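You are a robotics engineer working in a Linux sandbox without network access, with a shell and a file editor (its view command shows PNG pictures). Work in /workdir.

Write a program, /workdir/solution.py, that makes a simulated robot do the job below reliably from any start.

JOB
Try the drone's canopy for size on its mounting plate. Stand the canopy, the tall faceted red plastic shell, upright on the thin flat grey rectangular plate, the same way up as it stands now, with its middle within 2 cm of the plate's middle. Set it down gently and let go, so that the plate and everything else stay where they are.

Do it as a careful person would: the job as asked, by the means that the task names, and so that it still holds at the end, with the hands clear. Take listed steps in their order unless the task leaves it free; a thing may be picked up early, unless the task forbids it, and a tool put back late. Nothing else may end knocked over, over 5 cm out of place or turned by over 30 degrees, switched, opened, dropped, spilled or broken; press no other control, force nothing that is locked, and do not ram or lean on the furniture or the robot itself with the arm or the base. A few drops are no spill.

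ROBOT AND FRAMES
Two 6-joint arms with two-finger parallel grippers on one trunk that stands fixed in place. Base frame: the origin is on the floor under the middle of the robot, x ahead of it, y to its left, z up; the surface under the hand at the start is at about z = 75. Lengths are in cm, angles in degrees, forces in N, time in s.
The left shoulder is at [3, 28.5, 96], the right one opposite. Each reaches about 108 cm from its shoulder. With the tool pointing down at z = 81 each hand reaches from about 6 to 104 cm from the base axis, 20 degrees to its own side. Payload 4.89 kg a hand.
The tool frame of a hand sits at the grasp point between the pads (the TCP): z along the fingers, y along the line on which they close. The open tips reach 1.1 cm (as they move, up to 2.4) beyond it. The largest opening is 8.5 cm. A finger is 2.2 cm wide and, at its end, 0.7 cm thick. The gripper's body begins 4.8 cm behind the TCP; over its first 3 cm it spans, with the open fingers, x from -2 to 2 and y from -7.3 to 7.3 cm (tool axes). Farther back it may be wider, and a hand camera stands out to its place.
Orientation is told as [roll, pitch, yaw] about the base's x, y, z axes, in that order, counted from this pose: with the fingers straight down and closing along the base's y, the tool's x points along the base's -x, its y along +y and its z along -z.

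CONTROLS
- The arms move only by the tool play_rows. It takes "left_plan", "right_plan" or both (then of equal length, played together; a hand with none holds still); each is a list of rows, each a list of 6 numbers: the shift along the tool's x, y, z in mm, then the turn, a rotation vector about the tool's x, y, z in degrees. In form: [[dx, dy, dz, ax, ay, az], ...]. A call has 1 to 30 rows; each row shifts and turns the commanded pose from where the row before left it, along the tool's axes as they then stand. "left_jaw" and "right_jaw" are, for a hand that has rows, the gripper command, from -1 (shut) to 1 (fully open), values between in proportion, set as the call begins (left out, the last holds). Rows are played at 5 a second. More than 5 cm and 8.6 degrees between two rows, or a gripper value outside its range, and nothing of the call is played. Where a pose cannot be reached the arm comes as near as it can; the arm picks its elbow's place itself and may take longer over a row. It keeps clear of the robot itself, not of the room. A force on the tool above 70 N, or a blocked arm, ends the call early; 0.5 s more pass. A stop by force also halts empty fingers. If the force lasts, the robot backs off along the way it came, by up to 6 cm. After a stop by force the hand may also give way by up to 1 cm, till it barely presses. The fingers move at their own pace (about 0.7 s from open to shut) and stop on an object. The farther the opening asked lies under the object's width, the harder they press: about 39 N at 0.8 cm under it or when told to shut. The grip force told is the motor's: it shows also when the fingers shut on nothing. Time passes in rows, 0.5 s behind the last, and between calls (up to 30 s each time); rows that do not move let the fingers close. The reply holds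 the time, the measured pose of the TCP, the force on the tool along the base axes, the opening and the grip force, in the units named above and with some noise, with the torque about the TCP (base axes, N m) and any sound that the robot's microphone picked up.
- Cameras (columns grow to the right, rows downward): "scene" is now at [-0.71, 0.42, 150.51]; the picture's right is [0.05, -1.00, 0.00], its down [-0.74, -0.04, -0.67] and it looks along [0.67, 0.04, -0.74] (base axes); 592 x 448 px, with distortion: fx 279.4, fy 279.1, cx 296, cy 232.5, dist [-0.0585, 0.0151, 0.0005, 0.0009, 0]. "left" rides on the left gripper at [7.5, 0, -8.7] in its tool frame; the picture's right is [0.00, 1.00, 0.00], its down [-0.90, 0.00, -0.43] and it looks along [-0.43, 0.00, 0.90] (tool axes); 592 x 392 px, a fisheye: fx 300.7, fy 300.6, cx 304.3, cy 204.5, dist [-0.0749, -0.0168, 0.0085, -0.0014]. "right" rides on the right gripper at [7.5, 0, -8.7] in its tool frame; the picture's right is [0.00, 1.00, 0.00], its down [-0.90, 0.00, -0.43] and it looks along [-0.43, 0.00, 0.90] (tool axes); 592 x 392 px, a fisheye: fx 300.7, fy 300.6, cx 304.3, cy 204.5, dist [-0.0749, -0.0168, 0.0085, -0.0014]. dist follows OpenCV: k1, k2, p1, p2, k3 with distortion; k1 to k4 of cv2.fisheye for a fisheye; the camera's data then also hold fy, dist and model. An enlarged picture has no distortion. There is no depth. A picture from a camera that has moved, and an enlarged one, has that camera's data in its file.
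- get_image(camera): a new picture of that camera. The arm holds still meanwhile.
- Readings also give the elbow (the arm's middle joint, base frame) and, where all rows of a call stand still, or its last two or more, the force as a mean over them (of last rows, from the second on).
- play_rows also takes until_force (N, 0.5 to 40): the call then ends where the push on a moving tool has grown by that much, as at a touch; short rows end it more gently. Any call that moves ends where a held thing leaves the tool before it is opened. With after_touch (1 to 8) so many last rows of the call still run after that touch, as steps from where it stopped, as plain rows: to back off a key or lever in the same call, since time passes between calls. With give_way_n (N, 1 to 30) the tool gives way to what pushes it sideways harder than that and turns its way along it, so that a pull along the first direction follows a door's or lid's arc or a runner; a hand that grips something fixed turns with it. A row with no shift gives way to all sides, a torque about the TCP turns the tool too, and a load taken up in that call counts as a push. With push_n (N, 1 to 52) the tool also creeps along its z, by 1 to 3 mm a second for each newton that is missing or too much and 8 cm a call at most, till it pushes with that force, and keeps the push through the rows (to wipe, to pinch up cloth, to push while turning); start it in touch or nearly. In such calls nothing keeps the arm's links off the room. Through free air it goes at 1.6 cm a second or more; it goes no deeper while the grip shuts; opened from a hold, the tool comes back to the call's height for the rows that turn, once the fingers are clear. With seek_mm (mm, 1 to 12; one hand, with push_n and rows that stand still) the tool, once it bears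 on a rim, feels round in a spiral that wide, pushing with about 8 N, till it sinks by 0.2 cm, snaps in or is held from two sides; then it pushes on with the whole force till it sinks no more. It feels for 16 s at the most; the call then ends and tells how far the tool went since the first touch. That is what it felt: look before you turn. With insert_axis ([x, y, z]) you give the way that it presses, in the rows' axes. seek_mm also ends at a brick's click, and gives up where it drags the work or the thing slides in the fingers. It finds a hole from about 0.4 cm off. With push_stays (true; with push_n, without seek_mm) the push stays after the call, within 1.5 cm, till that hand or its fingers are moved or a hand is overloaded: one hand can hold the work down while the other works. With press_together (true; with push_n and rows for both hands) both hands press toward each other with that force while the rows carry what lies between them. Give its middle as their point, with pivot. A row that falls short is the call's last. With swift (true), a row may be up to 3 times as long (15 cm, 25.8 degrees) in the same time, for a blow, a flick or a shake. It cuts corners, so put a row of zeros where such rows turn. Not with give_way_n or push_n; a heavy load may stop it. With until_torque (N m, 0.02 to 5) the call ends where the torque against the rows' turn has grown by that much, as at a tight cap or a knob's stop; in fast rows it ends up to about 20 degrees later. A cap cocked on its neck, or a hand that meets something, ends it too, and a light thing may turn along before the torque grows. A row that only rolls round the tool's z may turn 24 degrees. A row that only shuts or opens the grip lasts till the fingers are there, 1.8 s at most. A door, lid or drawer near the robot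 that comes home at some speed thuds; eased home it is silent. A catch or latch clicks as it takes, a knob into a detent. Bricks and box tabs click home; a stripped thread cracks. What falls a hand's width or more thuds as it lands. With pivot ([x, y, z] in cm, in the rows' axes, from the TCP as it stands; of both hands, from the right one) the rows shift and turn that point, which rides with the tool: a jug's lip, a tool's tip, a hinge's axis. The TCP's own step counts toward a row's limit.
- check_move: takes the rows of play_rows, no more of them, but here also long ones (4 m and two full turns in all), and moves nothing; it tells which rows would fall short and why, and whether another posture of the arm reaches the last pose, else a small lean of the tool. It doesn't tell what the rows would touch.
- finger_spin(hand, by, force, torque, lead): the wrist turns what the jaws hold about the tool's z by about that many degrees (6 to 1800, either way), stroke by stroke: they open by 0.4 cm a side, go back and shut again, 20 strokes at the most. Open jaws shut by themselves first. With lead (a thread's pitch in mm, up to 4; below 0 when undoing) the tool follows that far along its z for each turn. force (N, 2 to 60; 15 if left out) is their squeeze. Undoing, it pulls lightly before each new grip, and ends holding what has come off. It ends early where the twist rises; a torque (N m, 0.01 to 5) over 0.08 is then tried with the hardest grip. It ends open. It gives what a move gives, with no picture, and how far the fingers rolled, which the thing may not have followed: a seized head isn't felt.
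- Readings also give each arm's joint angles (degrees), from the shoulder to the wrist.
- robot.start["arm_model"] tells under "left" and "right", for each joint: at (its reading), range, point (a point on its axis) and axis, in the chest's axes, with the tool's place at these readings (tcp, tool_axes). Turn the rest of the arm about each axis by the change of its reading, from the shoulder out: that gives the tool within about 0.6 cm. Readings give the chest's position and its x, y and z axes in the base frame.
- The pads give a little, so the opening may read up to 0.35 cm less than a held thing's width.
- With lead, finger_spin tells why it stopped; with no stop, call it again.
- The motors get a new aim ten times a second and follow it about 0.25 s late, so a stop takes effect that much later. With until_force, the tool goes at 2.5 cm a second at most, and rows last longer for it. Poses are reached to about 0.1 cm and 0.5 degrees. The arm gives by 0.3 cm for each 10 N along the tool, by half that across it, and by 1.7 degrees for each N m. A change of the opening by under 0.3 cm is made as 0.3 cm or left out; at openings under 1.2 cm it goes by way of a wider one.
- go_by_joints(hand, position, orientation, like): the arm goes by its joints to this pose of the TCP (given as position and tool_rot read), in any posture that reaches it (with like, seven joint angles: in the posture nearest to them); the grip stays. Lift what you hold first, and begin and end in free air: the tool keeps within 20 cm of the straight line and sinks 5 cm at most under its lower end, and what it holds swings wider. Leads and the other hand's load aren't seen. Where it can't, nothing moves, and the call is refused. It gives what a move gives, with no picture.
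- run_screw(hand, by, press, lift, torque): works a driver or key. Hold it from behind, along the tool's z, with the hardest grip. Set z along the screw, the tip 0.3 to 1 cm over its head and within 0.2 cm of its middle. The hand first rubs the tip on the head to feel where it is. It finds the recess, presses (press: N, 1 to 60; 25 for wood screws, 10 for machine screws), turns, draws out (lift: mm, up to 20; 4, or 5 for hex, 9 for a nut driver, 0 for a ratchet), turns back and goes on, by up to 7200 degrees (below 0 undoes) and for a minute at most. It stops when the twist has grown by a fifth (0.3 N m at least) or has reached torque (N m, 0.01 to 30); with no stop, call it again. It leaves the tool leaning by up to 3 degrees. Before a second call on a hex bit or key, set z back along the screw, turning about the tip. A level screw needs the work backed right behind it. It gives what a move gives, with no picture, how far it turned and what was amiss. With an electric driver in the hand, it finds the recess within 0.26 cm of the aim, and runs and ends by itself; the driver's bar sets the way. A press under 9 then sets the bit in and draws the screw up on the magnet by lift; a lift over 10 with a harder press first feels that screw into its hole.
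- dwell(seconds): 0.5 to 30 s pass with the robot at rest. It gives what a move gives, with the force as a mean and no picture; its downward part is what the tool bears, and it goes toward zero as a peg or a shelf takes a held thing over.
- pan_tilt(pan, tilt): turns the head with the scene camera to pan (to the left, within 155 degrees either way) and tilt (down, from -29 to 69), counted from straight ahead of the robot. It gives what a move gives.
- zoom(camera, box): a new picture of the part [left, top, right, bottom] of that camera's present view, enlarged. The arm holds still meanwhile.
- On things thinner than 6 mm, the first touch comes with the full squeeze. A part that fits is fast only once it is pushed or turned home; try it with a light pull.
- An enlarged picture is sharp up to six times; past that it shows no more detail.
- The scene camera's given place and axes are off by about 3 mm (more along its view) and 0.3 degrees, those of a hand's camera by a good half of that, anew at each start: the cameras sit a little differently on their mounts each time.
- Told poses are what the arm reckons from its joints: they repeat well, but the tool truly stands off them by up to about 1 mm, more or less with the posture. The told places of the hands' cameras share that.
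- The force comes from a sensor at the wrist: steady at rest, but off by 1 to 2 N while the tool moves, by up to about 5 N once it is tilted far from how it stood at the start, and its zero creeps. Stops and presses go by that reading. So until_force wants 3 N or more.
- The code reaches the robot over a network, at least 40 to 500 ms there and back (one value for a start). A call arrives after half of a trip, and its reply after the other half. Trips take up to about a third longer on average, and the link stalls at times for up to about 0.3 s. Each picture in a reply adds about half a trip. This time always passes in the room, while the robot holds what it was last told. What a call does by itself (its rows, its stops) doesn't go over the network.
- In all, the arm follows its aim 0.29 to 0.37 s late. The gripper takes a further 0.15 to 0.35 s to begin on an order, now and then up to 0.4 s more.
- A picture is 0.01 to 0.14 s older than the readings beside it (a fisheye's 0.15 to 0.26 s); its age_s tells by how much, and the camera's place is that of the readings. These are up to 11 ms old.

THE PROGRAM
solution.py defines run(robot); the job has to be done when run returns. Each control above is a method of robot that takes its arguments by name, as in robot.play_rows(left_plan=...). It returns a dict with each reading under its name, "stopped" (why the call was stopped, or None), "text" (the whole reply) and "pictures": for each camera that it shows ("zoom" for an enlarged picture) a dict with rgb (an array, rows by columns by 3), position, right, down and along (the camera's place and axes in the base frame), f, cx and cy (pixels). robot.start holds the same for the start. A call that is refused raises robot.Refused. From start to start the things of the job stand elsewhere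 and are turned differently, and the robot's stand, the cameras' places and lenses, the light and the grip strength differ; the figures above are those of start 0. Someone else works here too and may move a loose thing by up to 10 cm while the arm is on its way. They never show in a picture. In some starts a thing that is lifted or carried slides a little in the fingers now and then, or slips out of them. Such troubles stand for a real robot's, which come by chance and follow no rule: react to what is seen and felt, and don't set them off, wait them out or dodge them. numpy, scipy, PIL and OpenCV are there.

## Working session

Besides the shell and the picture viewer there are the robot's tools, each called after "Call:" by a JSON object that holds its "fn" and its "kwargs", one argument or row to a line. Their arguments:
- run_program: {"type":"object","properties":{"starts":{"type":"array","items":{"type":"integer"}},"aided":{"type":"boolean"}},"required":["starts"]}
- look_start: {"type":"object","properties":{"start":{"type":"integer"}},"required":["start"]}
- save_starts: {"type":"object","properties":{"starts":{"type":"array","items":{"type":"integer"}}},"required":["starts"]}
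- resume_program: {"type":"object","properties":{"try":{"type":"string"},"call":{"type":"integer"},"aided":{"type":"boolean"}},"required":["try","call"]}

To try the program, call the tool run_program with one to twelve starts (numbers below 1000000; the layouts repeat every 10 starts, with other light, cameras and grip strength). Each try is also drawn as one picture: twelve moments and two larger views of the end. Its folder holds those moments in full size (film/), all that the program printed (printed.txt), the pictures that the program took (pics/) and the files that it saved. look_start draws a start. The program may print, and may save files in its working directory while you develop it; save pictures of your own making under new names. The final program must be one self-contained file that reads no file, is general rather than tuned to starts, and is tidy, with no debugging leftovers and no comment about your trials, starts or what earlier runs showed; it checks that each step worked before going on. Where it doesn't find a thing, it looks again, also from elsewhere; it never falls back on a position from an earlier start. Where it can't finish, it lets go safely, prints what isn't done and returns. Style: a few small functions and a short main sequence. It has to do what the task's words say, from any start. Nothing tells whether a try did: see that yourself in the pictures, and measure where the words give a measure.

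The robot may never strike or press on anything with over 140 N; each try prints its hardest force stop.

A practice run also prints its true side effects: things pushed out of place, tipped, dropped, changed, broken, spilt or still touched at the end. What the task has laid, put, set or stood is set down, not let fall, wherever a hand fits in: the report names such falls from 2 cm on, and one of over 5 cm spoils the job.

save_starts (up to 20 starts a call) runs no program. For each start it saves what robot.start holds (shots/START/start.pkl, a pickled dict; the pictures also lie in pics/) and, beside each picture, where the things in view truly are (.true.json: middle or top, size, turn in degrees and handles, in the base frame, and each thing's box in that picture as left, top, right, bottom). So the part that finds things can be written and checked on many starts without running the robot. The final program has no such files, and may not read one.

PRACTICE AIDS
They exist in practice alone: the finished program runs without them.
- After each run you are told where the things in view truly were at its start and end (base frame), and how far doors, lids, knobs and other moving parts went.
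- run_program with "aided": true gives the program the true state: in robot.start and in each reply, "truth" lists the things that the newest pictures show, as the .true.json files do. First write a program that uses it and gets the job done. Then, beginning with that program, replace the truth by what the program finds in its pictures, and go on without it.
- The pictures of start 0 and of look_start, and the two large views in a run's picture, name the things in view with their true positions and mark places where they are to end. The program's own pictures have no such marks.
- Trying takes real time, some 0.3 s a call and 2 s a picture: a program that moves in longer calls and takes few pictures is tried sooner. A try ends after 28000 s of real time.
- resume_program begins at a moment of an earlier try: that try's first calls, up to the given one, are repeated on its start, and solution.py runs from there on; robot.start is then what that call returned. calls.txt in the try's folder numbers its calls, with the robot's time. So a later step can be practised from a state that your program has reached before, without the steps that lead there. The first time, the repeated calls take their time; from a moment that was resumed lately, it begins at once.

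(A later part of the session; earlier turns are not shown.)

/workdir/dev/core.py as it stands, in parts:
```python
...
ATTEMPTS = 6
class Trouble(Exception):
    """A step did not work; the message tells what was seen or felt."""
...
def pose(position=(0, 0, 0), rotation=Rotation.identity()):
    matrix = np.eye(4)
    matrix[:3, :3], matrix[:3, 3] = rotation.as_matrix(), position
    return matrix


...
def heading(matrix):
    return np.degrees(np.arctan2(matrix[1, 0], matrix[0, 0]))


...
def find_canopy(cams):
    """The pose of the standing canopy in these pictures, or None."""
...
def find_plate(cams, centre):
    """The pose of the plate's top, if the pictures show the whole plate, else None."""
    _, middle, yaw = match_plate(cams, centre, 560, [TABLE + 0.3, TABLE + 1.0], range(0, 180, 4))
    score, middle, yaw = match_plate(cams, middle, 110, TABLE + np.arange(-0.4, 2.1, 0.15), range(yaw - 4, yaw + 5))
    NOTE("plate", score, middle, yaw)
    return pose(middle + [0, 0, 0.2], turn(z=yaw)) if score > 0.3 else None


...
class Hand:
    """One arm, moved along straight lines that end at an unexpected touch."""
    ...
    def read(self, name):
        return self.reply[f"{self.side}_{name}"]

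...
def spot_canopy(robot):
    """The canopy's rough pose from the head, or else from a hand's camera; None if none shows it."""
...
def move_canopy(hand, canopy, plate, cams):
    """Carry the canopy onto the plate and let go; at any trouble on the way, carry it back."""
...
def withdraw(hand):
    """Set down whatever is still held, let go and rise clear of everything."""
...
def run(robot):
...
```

```bash
cd /workdir && wc -l dev/core.py && cat dev/build.sh && cat dev/shim.py
```

```text
570 dev/core.py
#!/bin/sh
# dev: core + logging shim ; final: core without NOTE lines
cd /workdir
if [ "$1" = final ]; then grep -v '^ *NOTE(' dev/core.py > solution.py; else cat dev/core.py dev/shim.py > solution.py; fi
cat dev/core.py dev/shim.py > dev/offline.py


import time as _time
_LOG = []
def _fmt(a):
    if isinstance(a, np.ndarray) and a.shape == (4, 4):
        return f"{a[:3,3].round(2)} {Rotation.from_matrix(a[:3,:3]).as_euler('xyz',degrees=True).round(1)}"
    if isinstance(a, (float, np.floating)): return f"{a:.2f}"
    if isinstance(a, np.ndarray): return np.array2string(a.round(2), max_line_width=200, suppress_small=True)
    return str(a)
def NOTE(*a):
    _LOG.append(' '.join(map(_fmt, a)))
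    if __name__ == 'offline': print(_LOG[-1])
class _Spy:
    def __init__(s, r): s.r = r; s.start = r.start; s.Refused = r.Refused; s.n = 0; s.last = {}
    def __getattr__(s, name):
        def f(**k):
            o = getattr(s.r, name)(**k); s.n += 1
            if name == 'play_rows' and (o['stopped'] or o['right_position'][2] < 95):
                NOTE(' ', s.n, 't', o['t'], o['right_position'], 'F', o['right_force'], 'gap', o['right_finger_gap'], o['right_gripper_force'], (o['stopped'] or '')[:75])
            for t in o.get('truth', []):
                c = t.get('centre'); key = t['name']
                if not c or not any(w in key for w in ('canopy', 'mounting plate', 'red tail', "painter", 'dispenser', 'soldering iron', 'quadcopter')) or "'s a" in key: continue
                v = np.array([*c, (t.get('yaw') or 0) / 10, (t.get('tilt') or 0) / 10])
                if key not in s.last: s.last[key] = v
                if abs(s.last[key] - v).max() > .15: NOTE('    truth', s.n, key, c, t.get('yaw'), t.get('tilt')); s.last[key] = v
            return o
        return f
_run = run
def run(robot):
    import builtins
    pr = builtins.print
    builtins.print = lambda *a: (NOTE('PRINT', *a), pr(*a))
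    t = _time.process_time()
    try: _run(_Spy(robot))
    finally:
        builtins.print = pr
        NOTE('cpu', _time.process_time() - t)
        open('log.txt', 'w').write('\n'.join(_LOG) + '\n')
```

```bash
cd /workdir && sed -n 1,420p dev/core.py
```

```text
"""Stand the red canopy upright on the grey mounting plate (cm, degrees, base frame)."""
import cv2
import numpy as np
from numpy.linalg import inv, norm
from scipy.optimize import least_squares
from scipy.spatial import ConvexHull, cKDTree
from scipy.spatial.transform import Rotation

TABLE = 75.0
SAFE_HEIGHT = TABLE + 24
PLATE_SIZE = np.array([6.0, 4.4])
# The canopy in its own frame, whose origin lies on its foot, right under its middle.
CORNERS = np.array([[4.28, 0.18, 9.35], [3.21, -1.99, 9.36], [-0.28, -2.35, 6.3],
                    [3.85, 1.87, 4.97], [-2.64, 2.69, 0.0], [-3.6, -2.11, 1.16],
                    [-2.2, -3.03, 0.03], [2.53, -2.8, 0.15], [1.99, 1.72, 0.02]])
SHELL = ConvexHull(CORNERS)
FOOT = CORNERS[CORNERS[:, 2] < 0.5]
MIDDLE = np.array([0.0, 0.0, 4.7])
CENTROID = np.array([0.8, -0.5, 3.1])
GRIP_POINT = np.array([1.9, -0.28, 4.8])  # between two nearly parallel facets that face along y
GRIP_WIDTH, OPEN_GAP, SQUEEZE_GAP = 4.9, 6.7, 3.8
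STAND_OFF = 9.0
# Ways in which the canopy may move, as indices into (x, y, z, roll, pitch, yaw).
ANY_WAY, STANDING, BETWEEN_PADS = [0, 1, 2, 3, 4, 5], [0, 1, 5], [0, 2, 4]
ATTEMPTS = 6


class Trouble(Exception):
    """A step did not work; the message tells what was seen or felt."""


# ---------------------------------------------------------------- poses and cameras

def turn(x=0, y=0, z=0):
    return Rotation.from_euler("xyz", [x, y, z], degrees=True)


def pose(position=(0, 0, 0), rotation=Rotation.identity()):
    matrix = np.eye(4)
    matrix[:3, :3], matrix[:3, 3] = rotation.as_matrix(), position
    return matrix


def apply(matrix, points):
    return points @ matrix[..., :3, :3].swapaxes(-1, -2) + matrix[..., None, :3, 3]


def at_height(matrix, z):
    return pose([0, 0, z - matrix[2, 3]]) @ matrix


def heading(matrix):
    return np.degrees(np.arctan2(matrix[1, 0], matrix[0, 0]))


def glide(start, goal, steps):
    """Evenly spaced poses on the straight way from start to goal, both included."""
    shares = np.linspace(0, 1, steps + 1)[:, None]
    swing = Rotation.from_matrix(goal[:3, :3] @ start[:3, :3].T).as_rotvec()
    poses = start + shares[..., None] * (goal - start)
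    poses[:, :3, :3] = Rotation.from_rotvec(shares * swing).as_matrix() @ start[:3, :3]
    return poses


def camera_axes(cam):
    return np.array([cam["right"], cam["down"], cam["along"]], float)


def on_hand(cam):
    return cam.get("model") == "fisheye"


def intrinsics(cam):
    matrix = np.array([[cam["f"], 0, cam["cx"]], [0, cam.get("fy", cam["f"]), cam["cy"]], [0, 0, 1]])
    return matrix, np.array(cam.get("dist", np.zeros(4)), float)


def project(cam, points):
    local = (points.reshape(-1, 1, 3) - cam["position"]) @ camera_axes(cam).T
    local[..., 2] = np.maximum(local[..., 2], 0.1)
    lens = cv2.fisheye if on_hand(cam) else cv2
    pixels = lens.projectPoints(local, np.zeros(3), np.zeros(3), *intrinsics(cam))[0]
    return pixels.reshape(points.shape[:-1] + (2,))


def unproject(cam, pixels):
    """Pixels as points of the camera's plane at unit distance."""
    lens = cv2.fisheye if on_hand(cam) else cv2
    return lens.undistortPoints(np.array(pixels, float).reshape(-1, 1, 2), *intrinsics(cam))


def point_at(cam, pixel, z):
    ray = np.append(unproject(cam, pixel), 1) @ camera_axes(cam)
    return cam["position"] + ray * (z - cam["position"][2]) / min(ray[2], -0.01)


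def picture(robot, camera):
    return robot.get_image(camera=camera)["pictures"][camera]


def zoom_on(robot, camera, point):
    cam, size = picture(robot, camera), np.array([100, 76])
    corner = np.clip(project(cam, point) - size / 2, 0, cam["rgb"].shape[1::-1] - size).astype(int)
    return robot.zoom(camera=camera, box=[*corner.tolist(), *(corner + size).tolist()])["pictures"]["zoom"]


def level_view(cam, centre, step, size):
    """Log colours on a level square (rows along x, columns along y), and where the picture shows it."""
    offsets = (np.mgrid[:size, :size].transpose(1, 2, 0) - size / 2) * step
    pixels = project(cam, np.dstack([offsets, np.zeros((size, size))]) + centre).astype(np.float32)
    shown = ((pixels > 2) & (pixels < np.array(cam["rgb"].shape[1::-1]) - 3)).all(-1)
    if on_hand(cam):
        across, down = np.moveaxis((pixels - [cam["cx"], cam["cy"]]) / cam["f"], -1, 0)
        fingers = (down > 0.55) | (down > 0.1) & (abs(across) > 0.24)
        shown &= (np.hypot(across, down) < 0.93) & ~fingers
    colours = cv2.remap(cam["rgb"], pixels, None, cv2.INTER_CUBIC).astype(np.float32)
    return np.log(cv2.GaussianBlur(colours, (0, 0), 0.7) + 25), shown[..., None]


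# ---------------------------------------------------------------- seeing the canopy

def red_patches(cam):
    """Outlines of the most saturated red patches, the largest first."""
    rgb = cv2.GaussianBlur(cam["rgb"].astype(np.float32), (0, 0), 0.8)
    redness = (rgb[..., 0] - rgb[..., 1:].max(-1)) / (rgb[..., 0] + 10)
    level = max(0.45, 0.68 * cv2.erode(redness, np.ones((5, 5))).max())
    mask = cv2.morphologyEx((redness > level).astype(np.uint8), cv2.MORPH_OPEN, np.ones((3, 3)))
    outlines = cv2.findContours(mask, cv2.RETR_EXTERNAL, cv2.CHAIN_APPROX_NONE)[0]
    return [o[:, 0] for o in sorted(outlines, key=cv2.contourArea, reverse=True) if len(o) > 25]


def patch_edges(cam, outline):
    """Pixels on a patch's rim and ridges, but none at the hand's palm or its soft shadow."""
    rgb = cam["rgb"].astype(np.float32)
    region = cv2.dilate(cv2.fillPoly(np.zeros(rgb.shape[:2], np.uint8), [outline], 1), np.ones((7, 7)))
    fine, coarse = (np.array(np.gradient(cv2.GaussianBlur(rgb, (0, 0), blur), axis=(1, 0))) for blur in (1.3, 4))
    if on_hand(cam):
        region[int(cam["cy"] + 0.52 * cam["f"]):] = 0
        region &= norm(fine, axis=(0, 3)) > 1.7 * norm(coarse, axis=(0, 3))
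    pixels = np.argwhere(cv2.Canny(*np.int16(fine * 100), 170, 300, L2gradient=True) * region)[:, ::-1]
    return pixels[::max(1, len(pixels) // 150)]


def edges_near(cams, point):
    """For each picture that has one, the edges of the largest red patch close to the point."""
    found = []
    for cam in cams:
        pixel, reach = tuple(project(cam, point)), 3 * cam["f"] / norm(point - cam["position"])
        near = [o for o in red_patches(cam) if cv2.pointPolygonTest(o, pixel, True) > -reach]
        pixels = patch_edges(cam, near[0]) if near else []
        if len(pixels) > 30:
            found.append((cam, unproject(cam, pixels)))
    return found


def edge_gaps(canopy, edges):
    """How far each edge point lies from the nearest edge that the canopy would show."""
    gaps = []
    for cam, points in edges:
        local = (apply(canopy, CORNERS) - cam["position"]) @ camera_axes(cam).T
        facing = SHELL.equations @ inv(canopy) @ [*cam["position"], 1] > 0
        triangles = (local[:, :2] / np.maximum(local[:, 2:], 0.5))[SHELL.simplices[facing]]
        starts, spans = triangles.reshape(-1, 2), (np.roll(triangles, 1, 1) - triangles).reshape(-1, 2)
        along = np.clip(((points - starts) * spans).sum(-1) / (spans ** 2).sum(-1), 0, 1)
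        apart = norm(points - starts - along[..., None] * spans, axis=-1)
        gaps.append(apart.min(1, initial=1) * norm(local.mean(0)))
    return np.concatenate(gaps)


def fit_canopy(guess, edges, freedom):
    """The share of the edges that the best pose near the guess explains, and that pose."""
    def moved(values):
        change = values @ np.eye(6)[freedom]
        return guess @ pose(CENTROID + change[:3], Rotation.from_rotvec(change[3:] / 4)) @ pose(-CENTROID)

    if not edges:
        return 0.0, guess
    values = np.zeros(len(freedom))
    for scale in (0.4, 0.08):
        values = least_squares(lambda v: edge_gaps(moved(v), edges), values,
                               loss="cauchy", f_scale=scale, max_nfev=25).x
    return np.mean(edge_gaps(moved(values), edges) < 0.2), moved(values)


def find_canopy(cams):
    """The pose of the standing canopy in these pictures, or None."""
    for outline in red_patches(cams[-1])[:3]:
        centre = point_at(cams[-1], outline.mean(0), TABLE + CENTROID[2])
        edges = edges_near(cams, centre)
        guesses = [pose(centre, turn(z=yaw)) @ pose(-CENTROID) for yaw in range(0, 360, 30)]
        share, canopy = max((fit_canopy(guess, edges, STANDING) for guess in guesses), key=lambda fit: fit[0])
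        if len(edges) > 1:
            share, canopy = fit_canopy(canopy, edges, ANY_WAY)
        NOTE("find_canopy", share, len(edges), canopy)
        if share > 0.75 and 2 * len(edges) > len(cams):
            return canopy
    return None


def track_canopy(cam, expected, freedom):
    """The canopy's pose in a picture, and how far its corners are from where they were expected."""
    share, canopy = fit_canopy(expected, edges_near([cam], apply(expected, CENTROID)[0]), freedom)
    NOTE("track", share, canopy, norm(apply(canopy - expected, CORNERS), axis=1).max())
    if share < 0.55:
        raise Trouble("the canopy is not seen where it should be")
    return canopy, norm(apply(canopy - expected, CORNERS), axis=1).max()


# ---------------------------------------------------------------- seeing the plate

def edge_field(cams, centre, size):
    """Mean edge direction over the pictures, on a level square with 1 mm pixels."""
    total, count = 0, 0
    for cam in cams:
        colours, shown = level_view(cam, centre, 0.1, size)
        slope = np.dstack(np.gradient(cv2.GaussianBlur(colours.mean(-1), (0, 0), 1.0)))
        total += shown * slope / np.sqrt((slope ** 2).sum(-1, keepdims=True) + 0.03 ** 2)
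        count += shown
    return np.float32(total / np.maximum(count, min(2, len(cams))))


def whole_plate(ends, flanks, face):
    return (np.mean(ends + flanks, 0) + np.min(ends + flanks, 0)) / 2 - face


def plate_corner(ends, flanks, face):
    return np.minimum(np.max(ends, 0), np.max(flanks, 0))


def match_plate(cams, centre, size, heights, yaws, rate=whole_plate):
    """Score, middle and yaw of the plate-sized rectangle whose edges and plain face rate best."""
    long, wide = (PLATE_SIZE * 5).round().astype(int)
    matches = []
    for z in heights:
        field = edge_field(cams, [*centre[:2], z], size)
        for yaw in yaws:
            axes = np.float32(turn(z=yaw).as_matrix()[:2, :2])
            turned = cv2.warpAffine(field, cv2.getRotationMatrix2D((size / 2, size / 2), -yaw, 1), (size, size)) @ axes
            ends = abs(cv2.blur(turned[..., 0], (2 * wide - 3, 1)))
            flanks = abs(cv2.blur(turned[..., 1], (1, 2 * long - 3)))
            face = cv2.blur(norm(turned, axis=-1), (2 * wide - 9, 2 * long - 9))
            score = rate([np.roll(ends, s, 0) for s in (long, -long)], [np.roll(flanks, s, 1) for s in (wide, -wide)], face)
            score = score[long + 4:-long - 4, long + 4:-long - 4]
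            peak = np.unravel_index(score.argmax(), score.shape) - np.array(score.shape) / 2
            matches.append((score.max(), np.append(centre[:2] + axes @ peak * 0.1, z), yaw))
    return max(matches, key=lambda match: match[0])


def find_plate(cams, centre):
    """The pose of the plate's top, if the pictures show the whole plate, else None."""
    _, middle, yaw = match_plate(cams, centre, 560, [TABLE + 0.3, TABLE + 1.0], range(0, 180, 4))
    score, middle, yaw = match_plate(cams, middle, 110, TABLE + np.arange(-0.4, 2.1, 0.15), range(yaw - 4, yaw + 5))
    NOTE("plate", score, middle, yaw)
    return pose(middle + [0, 0, 0.2], turn(z=yaw)) if score > 0.3 else None


def glimpse_plate(robot, plate):
    """Where the head sees the plate's middle, even with the hand over it; None if it is not near this pose."""
    middle, yaw = plate[:3, 3], heading(plate)
    cam = zoom_on(robot, "scene", middle)
    score, seen, _ = match_plate([cam], middle, 108, middle[2:], yaw + np.arange(-2, 4), plate_corner)
    NOTE("glimpse", score, seen)
    return seen if score > 0.5 else None


# ---------------------------------------------------------------- seeing what is in the way

def sweep_edges(view, others, heights):
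    """The edge points of one levelled view, each at the height where the other views agree with it."""
    def patches(image, cells):
        values = cv2.remap(image, np.float32(cells), None, cv2.INTER_LINEAR).reshape(len(cells), -1)
        return values / np.sqrt(np.einsum("ij,ij->i", values, values) + 0.0075)[:, None]

    origin, detail, edges, focal = view
    middle = len(detail) / 2
    cells = np.float32(edges[:, None, ::-1] + np.mgrid[-2:3, -2:3].reshape(2, -1).T)
    own, scores = patches(detail, cells), []
    for z in heights:
        matches = []
        for place, image, _, _ in others:
            scale = float((origin[2] - z) / (place[2] - z))
            shift = middle * (1 - scale) + focal * (origin - place)[1::-1] / (place[2] - z)
            matches.append(np.einsum("ij,ij->i", own, patches(image, cells * scale + np.float32(shift))))
        scores.append(np.sort(matches, 0)[1:].mean(0))
    z, best = heights[np.argmax(scores, 0)], np.max(scores, 0)
    rival = np.where(abs(heights[:, None] - z) > 1.3, scores, 0).max(0)
    points = np.c_[origin[:2] + (edges - middle) / focal * (origin[2] - z)[:, None], z]
    return points[(best > 0.4) & (rival < best - 0.1)]


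def edge_cloud(cams, canopy, focal=280, size=560):
    """Points on the edges of the things around the canopy that several views confirm."""
    views = []
    for cam in cams:
        origin = cam["position"]
        colours, shown = level_view(cam, origin - [0, 0, 1], 1 / focal, size)
        rays = apply(canopy, CENTROID + 1.12 * (CORNERS - CENTROID)) - origin
        outline = cv2.convexHull(np.int32(size / 2 - focal * rays[:, 1::-1] / rays[:, 2:]))
        edges = cv2.Canny(np.uint8((colours - 3.2) * 100), 20, 40, L2gradient=True) * shown[..., 0]
        edges = np.argwhere(cv2.fillConvexPoly(edges, outline, 0))[::2]
        views.append((origin, (colours - cv2.GaussianBlur(colours, (0, 0), 2.5)) * shown, edges, focal))
    heights = np.arange(TABLE - 1, SAFE_HEIGHT, 0.25)
    clouds = [sweep_edges(view, views[:i] + views[i + 1:], heights) for i, view in enumerate(views)]
    points = np.vstack(clouds)
    points = points[sum(cKDTree(cloud).query(points)[0] < 0.35 for cloud in clouds) >= 3]
    return points[cKDTree(points).query(points, 14)[0][:, -1] < 1.2]


# ---------------------------------------------------------------- planning the way

def hand_balls(gap):
    """The hand with its wrist and camera as balls (x, y, z, radius) in the tool's frame."""
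    finger = [(x, gap / 2 + 0.5, z, 0.75) for x in (-0.45, 0.45) for z in (1.3, 0.2, -1)]
    finger += [(0, gap / 2 + 1.4, -2.4, 1.4), (0, gap / 2 + 1.9, -4.2, 1.5),
               (0, 3.5, -6, 1.9), (0, 5.8, -6.3, 1.3), (0, 5.8, -8.3, 1.3)]
    body = [(0, 0, -7, 2.2), (0, 0, -10.5, 4), (0, 0, -14, 4), (0, 0, -18, 4.3), (0, 0, -22, 4.3),
            (0, 0, -25, 6), (-9, 0, -24, 8), (7.5, 0, -8.7, 2.4)]
    return np.vstack([finger, np.multiply(finger, [1, -1, 1, 1]), body])


def canopy_gaps(canopy, points):
    """How far the points lie outside the canopy."""
    planes = SHELL.equations @ inv(canopy)
    return (planes[..., :3] @ points.T + planes[..., 3:]).max(-2)


def way_out(tool):
    """From a grip, the tool's poses back along the fingers and then up."""
    back = tool @ pose([0, 0, -STAND_OFF])
    return [tool, back, at_height(back, SAFE_HEIGHT)]


def least(gaps):
    """The smallest gap along the last axis, with little weight on single stray points."""
    return np.sort(gaps)[..., :6].mean(-1) if gaps.shape[-1] else np.inf


def plan_landing(canopy, plate, cloud):
    """The canopy's pose on the plate: clear of what stands near and of whatever may lie flat beside it."""
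    points = apply(inv(plate), cloud[norm(cloud - plate[:3, 3], axis=1) < 8])
    standing = points[points[:, 2] > 1]
    flat = points[(points[:, 2] <= 1) & ((abs(points[:, :2]) - PLATE_SIZE / 2).max(1) > 0.45)]
    flat = flat[cKDTree(standing[:, :2]).query(flat[:, :2])[0] > 1.5] * [1, 1, 0] + [0, 0, 1]
    steps = np.arange(-1.4, 1.41, 0.1)
    shifts = [pose([x, y, 0]) for x in steps for y in steps if np.hypot(x, y) < 1.35]
    spins = [pose(rotation=turn(z=heading(canopy) - heading(plate) + yaw)) for yaw in range(-30, 31, 5)]

    def cost(landing):
        overhang = np.maximum(abs(apply(landing, FOOT)[:, :2]) - PLATE_SIZE / 2, 0)
        return ((overhang ** 2).sum() + 150 * max(0.2 - least(canopy_gaps(landing, standing)), 0) ** 2
                + 6 * max(1.5 - least(canopy_gaps(landing, flat)), 0) ** 2)

    return plate @ min((shift @ spin for shift in shifts for spin in spins), key=cost)


def make_route(canopy, landing, plate, lift, bow):
    """The canopy's poses: up, across in a bow, and down on a slant from the landing's roomy side."""
    raised = at_height(canopy, canopy[2, 3] + lift)
    over = at_height(pose(0.7 * (landing - plate)[:3, 3]) @ landing, raised[2, 3])
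    aside = np.cross([0, 0, 1], (over - raised)[:3, 3])
    midway = pose(bow * aside / max(norm(aside), 4)) @ glide(raised, over, 2)[1]
    return [canopy, raised, midway, over, at_height(landing, landing[2, 3] + 0.6)]


def clearances(grip, route, obstacles):
    """The least room of the hand on each part of its way, and of the canopy on its way across."""
    def hand_room(tools, gap):
        balls = hand_balls(gap)
        return (obstacles.query(apply(tools, balls[:, :3]))[0] - balls[:, 3]).min()

    legs = [glide(start, goal, 6) for start, goal in zip(route, route[1:])]
    rooms = [hand_room(leg @ grip, GRIP_WIDTH) for leg in legs]
    for tool, back, above in (way_out(route[0] @ grip), way_out(route[-1] @ grip)):
        rooms.append(hand_room(np.vstack([glide(tool, back, 7), glide(back, above, 9)]), OPEN_GAP))
    return rooms, least(canopy_gaps(np.vstack(legs[1:3]), obstacles.data).min(0))


def plan_route(canopy, plate, cloud):
    """The tool's pose on the canopy and the canopy's way to the plate that leave the most room."""
    cloud = cloud[canopy_gaps(canopy, cloud) > np.interp(cloud[:, 2] - canopy[2, 3], [2, 9], [0.5, 1.9])]
    landing = plan_landing(canopy, plate, cloud)
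    obstacles = cKDTree(cloud[cloud[:, 2] > plate[2, 3] + 1])

    def cost(plan):
        hand_rooms, canopy_room = clearances(*plan, obstacles)
        return (np.maximum(1.2 - np.array(hand_rooms), 0) ** 2).sum() + max(2.2 - canopy_room, 0) ** 2

    plans = [(pose(GRIP_POINT, turn(180, -tilt)), make_route(canopy, landing, plate, lift, bow))
             for tilt in (43, 40, 46, 49) for lift in (2.2, 3, 3.8, 4.2, 4.6) for bow in (0, 1, -1, 2, -2, 3, -3)]
    grip, route = min(plans, key=cost)
    NOTE("plan", grip, "lift", route[1][2, 3] - canopy[2, 3], "mid", route[2][:2, 3], "off", (landing - plate)[:2, 3], heading(landing), np.hstack(clearances(grip, route, obstacles)))
    if np.hstack(clearances(grip, route, obstacles)).min() < -0.4:
        raise Trouble("no clear way to the plate is seen")
    return grip, route


# ---------------------------------------------------------------- the arm

class Hand:
    """One arm, moved along straight lines that end at an unexpected touch."""

    def __init__(self, robot, side):
        self.robot, self.side, self.reply = robot, side, robot.start

    def read(self, name):
        return self.reply[f"{self.side}_{name}"]

    def tool(self):
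        return pose(self.read("position"), turn(*self.read("tool_rot")) * turn(y=180))

    def holds(self):
        return abs(self.read("finger_gap") - GRIP_WIDTH) < 0.7 and self.read("gripper_force") > 10

    def picture(self):
        return picture(self.robot, self.side)

    def play(self, rows, **options):
        self.reply = self.robot.play_rows(**{f"{self.side}_plan": rows}, **options)
        return self.reply["stopped"]
```

```bash
cd /workdir && sed -n 420,580p dev/core.py; ls runs | tail -20
```

```text
    def set_gap(self, gap):
        self.play([[0] * 6] * 6, **{f"{self.side}_jaw": gap / 4.25 - 1})

    def feel_to(self, goal, step, force):
        """Go toward a pose in steps of this length; tell why the arm stopped early, if it did."""
        change = inv(self.tool()) @ goal
        angle = np.degrees(Rotation.from_matrix(change[:3, :3]).magnitude())
        poses = glide(self.tool(), goal, 1 + int(max(norm(change[:3, 3]) / step, angle / 6)))
        steps = inv(poses[:-1]) @ poses[1:]
        rows = np.c_[10 * steps[:, :3, 3], Rotation.from_matrix(steps[:, :3, :3]).as_rotvec(degrees=True)].tolist()
        for first in range(0, len(rows), 30):
            if self.play(rows[first:first + 30], until_force=force):
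                break
        return self.reply["stopped"]

    def move(self, *goals, step=2.5, force=10):
        for goal in goals:
            stopped = self.feel_to(goal, step, force)
            if stopped or norm((self.tool() - goal)[:3, 3]) > 0.7:
                raise Trouble(stopped or "the arm falls short of its goal")


# ---------------------------------------------------------------- the job

def spot_canopy(robot):
    """The canopy's rough pose from the head, or else from a hand's camera; None if none shows it."""
    for pan, camera in [(0, "scene"), (-30, "scene"), (30, "scene"), (0, "right"), (0, "left")]:
        robot.pan_tilt(pan=pan, tilt=40)
        cam = picture(robot, camera)
        for outline in red_patches(cam)[:3]:
            canopy = find_canopy([zoom_on(robot, camera, point_at(cam, outline.mean(0), TABLE + MIDDLE[2]))])
            if canopy is not None:
                return canopy
    return None


def survey(hand, canopy, spread):
    """Pictures of the canopy's surroundings from a ring of places above its near side."""
    inward = 1 if hand.side == "right" else -1
    frame = pose([*canopy[:2, 3], SAFE_HEIGHT], turn(z=45 * inward))
    cams = []
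    for angle in np.radians(range(60, 361, 50)):
        place = [-6 + 10 * spread * (np.cos(angle) - 1), inward * (7 * spread * np.sin(angle) - 2), 0]
        hand.move(frame @ pose(place, turn(180, -35)))
        cams.append(hand.picture())
    return cams


def stands_on(canopy, plate):
    middle = apply(inv(plate) @ canopy, MIDDLE)[0] - MIDDLE
    NOTE("stands_on", middle, norm(middle[:2]), np.degrees(np.arccos(canopy[2, 2])))
    return norm(middle[:2]) < 1.75 and abs(middle[2]) < 0.6 and canopy[2, 2] > np.cos(np.radians(7))


def grasp(hand, canopy, grip):
    """Take the canopy; return its pose in the tool's frame."""
    tool, back, above = way_out(canopy @ grip)
    hand.move(above)
    for goal, step, force in ((back, 2.5, 8), (tool, 1, 5)):
        hand.move(goal, step=step, force=force)
        if track_canopy(hand.picture(), canopy, STANDING)[1] > 0.7:
            raise Trouble("the canopy has moved")
    hand.set_gap(SQUEEZE_GAP)
    canopy, shift = track_canopy(hand.picture(), canopy, ANY_WAY)
    if not hand.holds() or shift > 1.5:
        raise Trouble("the canopy does not sit in the fingers as planned")
    return inv(hand.tool()) @ canopy


def check_hold(hand, held):
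    """The canopy's present pose in the tool's frame, if it has slid only a little."""
    canopy, slide = track_canopy(hand.picture(), hand.tool() @ held, BETWEEN_PADS)
    if not hand.holds() or slide > 1.8:
        raise Trouble("the canopy has slipped")
    return inv(hand.tool()) @ canopy


def check_plate(robot, plate, seen_before):
    seen = glimpse_plate(robot, plate)
    if seen_before is not None and (seen is None or norm(seen - seen_before) > 0.5):
        raise Trouble("the plate is not seen where it was")


def touch_down(hand):
    hand.feel_to(at_height(hand.tool(), TABLE + GRIP_POINT[2] - 1.5), step=0.15, force=3)


def move_canopy(hand, canopy, plate, cams):
    """Carry the canopy onto the plate and let go; at any trouble on the way, carry it back."""
    plate_seen = glimpse_plate(hand.robot, plate)
    grip, (_, raised, midway, over, low) = plan_route(canopy, plate, edge_cloud(cams, canopy))
    held, way_back = grasp(hand, canopy, grip), []
    try:
        for stops in ([raised], [midway, over]):
            for stop in stops:
                hand.move(stop @ inv(held), step=1, force=6)
                way_back.insert(0, stop)
            held = check_hold(hand, held)
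            check_plate(hand.robot, plate, plate_seen)
        if not hand.feel_to(low @ inv(held), step=0.2, force=3):
            touch_down(hand)
        held = check_hold(hand, held)
        NOTE("landed", (hand.tool() @ held)[2, 3] - plate[2, 3])
        if not stands_on(hand.tool() @ held, plate):
            raise Trouble("the canopy has not come to rest on the plate")
    except Trouble:
        if hand.holds():
            hand.move(*[stop @ inv(held) for stop in way_back], step=1)
        raise
    hand.set_gap(OPEN_GAP)


def withdraw(hand):
    """Set down whatever is still held, let go and rise clear of everything."""
    if hand.holds():
        touch_down(hand)
    hand.set_gap(OPEN_GAP)
    if hand.tool()[2, 3] < TABLE + 14:
        hand.feel_to(way_out(hand.tool())[1], step=1, force=10)
    hand.feel_to(at_height(hand.tool(), max(SAFE_HEIGHT, hand.tool()[2, 3])), step=2.5, force=10)


def run(robot):
    canopy = spot_canopy(robot)
    hand = Hand(robot, "right" if canopy[1, 0] > 0 else "left")
    withdraw(hand)
    plate = None
    for attempt in range(ATTEMPTS):
        try:
            cams = survey(hand, canopy, 1)
            seen = find_canopy(cams)
            if seen is None:
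                seen = spot_canopy(robot)
                canopy = canopy if seen is None else seen
                raise Trouble("the canopy is not seen clearly")
            canopy = seen
            seen = find_plate(cams, canopy[:3, 3])
            if seen is not None:
                plate = seen
            elif plate is None or norm((plate - canopy)[:3, 3]) > 6.5:
                raise Trouble("the plate is not found")
            if stands_on(canopy, plate):
                print("Done: the canopy stands on the plate.")
                return
            move_canopy(hand, canopy, plate, cams)
            canopy = plate
        except Trouble as trouble:
            print(f"Trying again: {trouble}.")
        withdraw(hand)
    print("Not done: the canopy does not stand on the plate.")
002_start1
003_start0
004_start0
005_start0
006_start0
007_start1
007_start2
007_start3
007_start4
007_start5
007_start6
007_start7
007_start8
008_start3
009_start0
009_start7
010_start0
010_start7
```

```bash
cd /workdir && python3 - <<'EOF'
s=open('dev/core.py').read()
s=s.replace("return seen if score > 0.5 else None","return seen if score > 0.8 else None")
s=s.replace("norm(seen - seen_before) > 0.5)","norm(seen - seen_before) > 0.7)")
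i=s.index("def run(robot):")
s=s[:i]+'''def run(robot):
    canopy, plate, spread = spot_canopy(robot), None, 1
    if canopy is None:
        print("Not done: the canopy is not found.")
        return
    hand = Hand(robot, "right" if heading(canopy) > 0 else "left")
    withdraw(hand)
    for tries_left in reversed(range(ATTEMPTS)):
        try:
            cams, canopy, plate = locate(hand, canopy, plate, spread)
            if stands_on(canopy, plate):
                print("Done: the canopy stands on the plate.")
                return
            if tries_left:
                move_canopy(hand, canopy, plate, cams)
                canopy = plate
            withdraw(hand)
        except (Trouble, robot.Refused) as trouble:
            print(f"Looking again: {trouble}.")
            withdraw(hand)
            canopy, spread = spot_canopy(robot, canopy), 1 + 0.2 * (tries_left % 2)
    print("Not done: the canopy is not seen to stand on the plate.")
'''
s=s.replace('''def spot_canopy(robot):
    """The canopy's rough pose from the head, or else from a hand's camera; None if none shows it."""''','''def spot_canopy(robot, last_seen=None):
    """The canopy's rough pose from the head, or else from a hand's camera, or else as last seen."""''')
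s=s.replace('''            if canopy is not None:
                return canopy
    return None


def survey''','''            if canopy is not None:
                return canopy
    return last_seen


def survey''')
s=s.replace('''def stands_on(canopy, plate):''','''def locate(hand, canopy, plate, spread):
    """Survey pictures with the poses of the canopy and the plate; a plate that the canopy hides keeps its pose."""
    cams = survey(hand, canopy, spread)
    canopy = find_canopy(cams)
    if canopy is None:
        raise Trouble("the canopy is not seen clearly")
    seen = find_plate(cams, canopy[:3, 3])
    if seen is None and (plate is None or norm((plate - canopy)[:3, 3]) > 6.5):
        raise Trouble("the plate is not found")
    return cams, canopy, plate if seen is None else seen


def stands_on(canopy, plate):''')
open('dev/core.py','w').write(s)
EOF
dev/build.sh && python3 -c "import ast;ast.parse(open('solution.py').read())"
```

```text
(no output)
```

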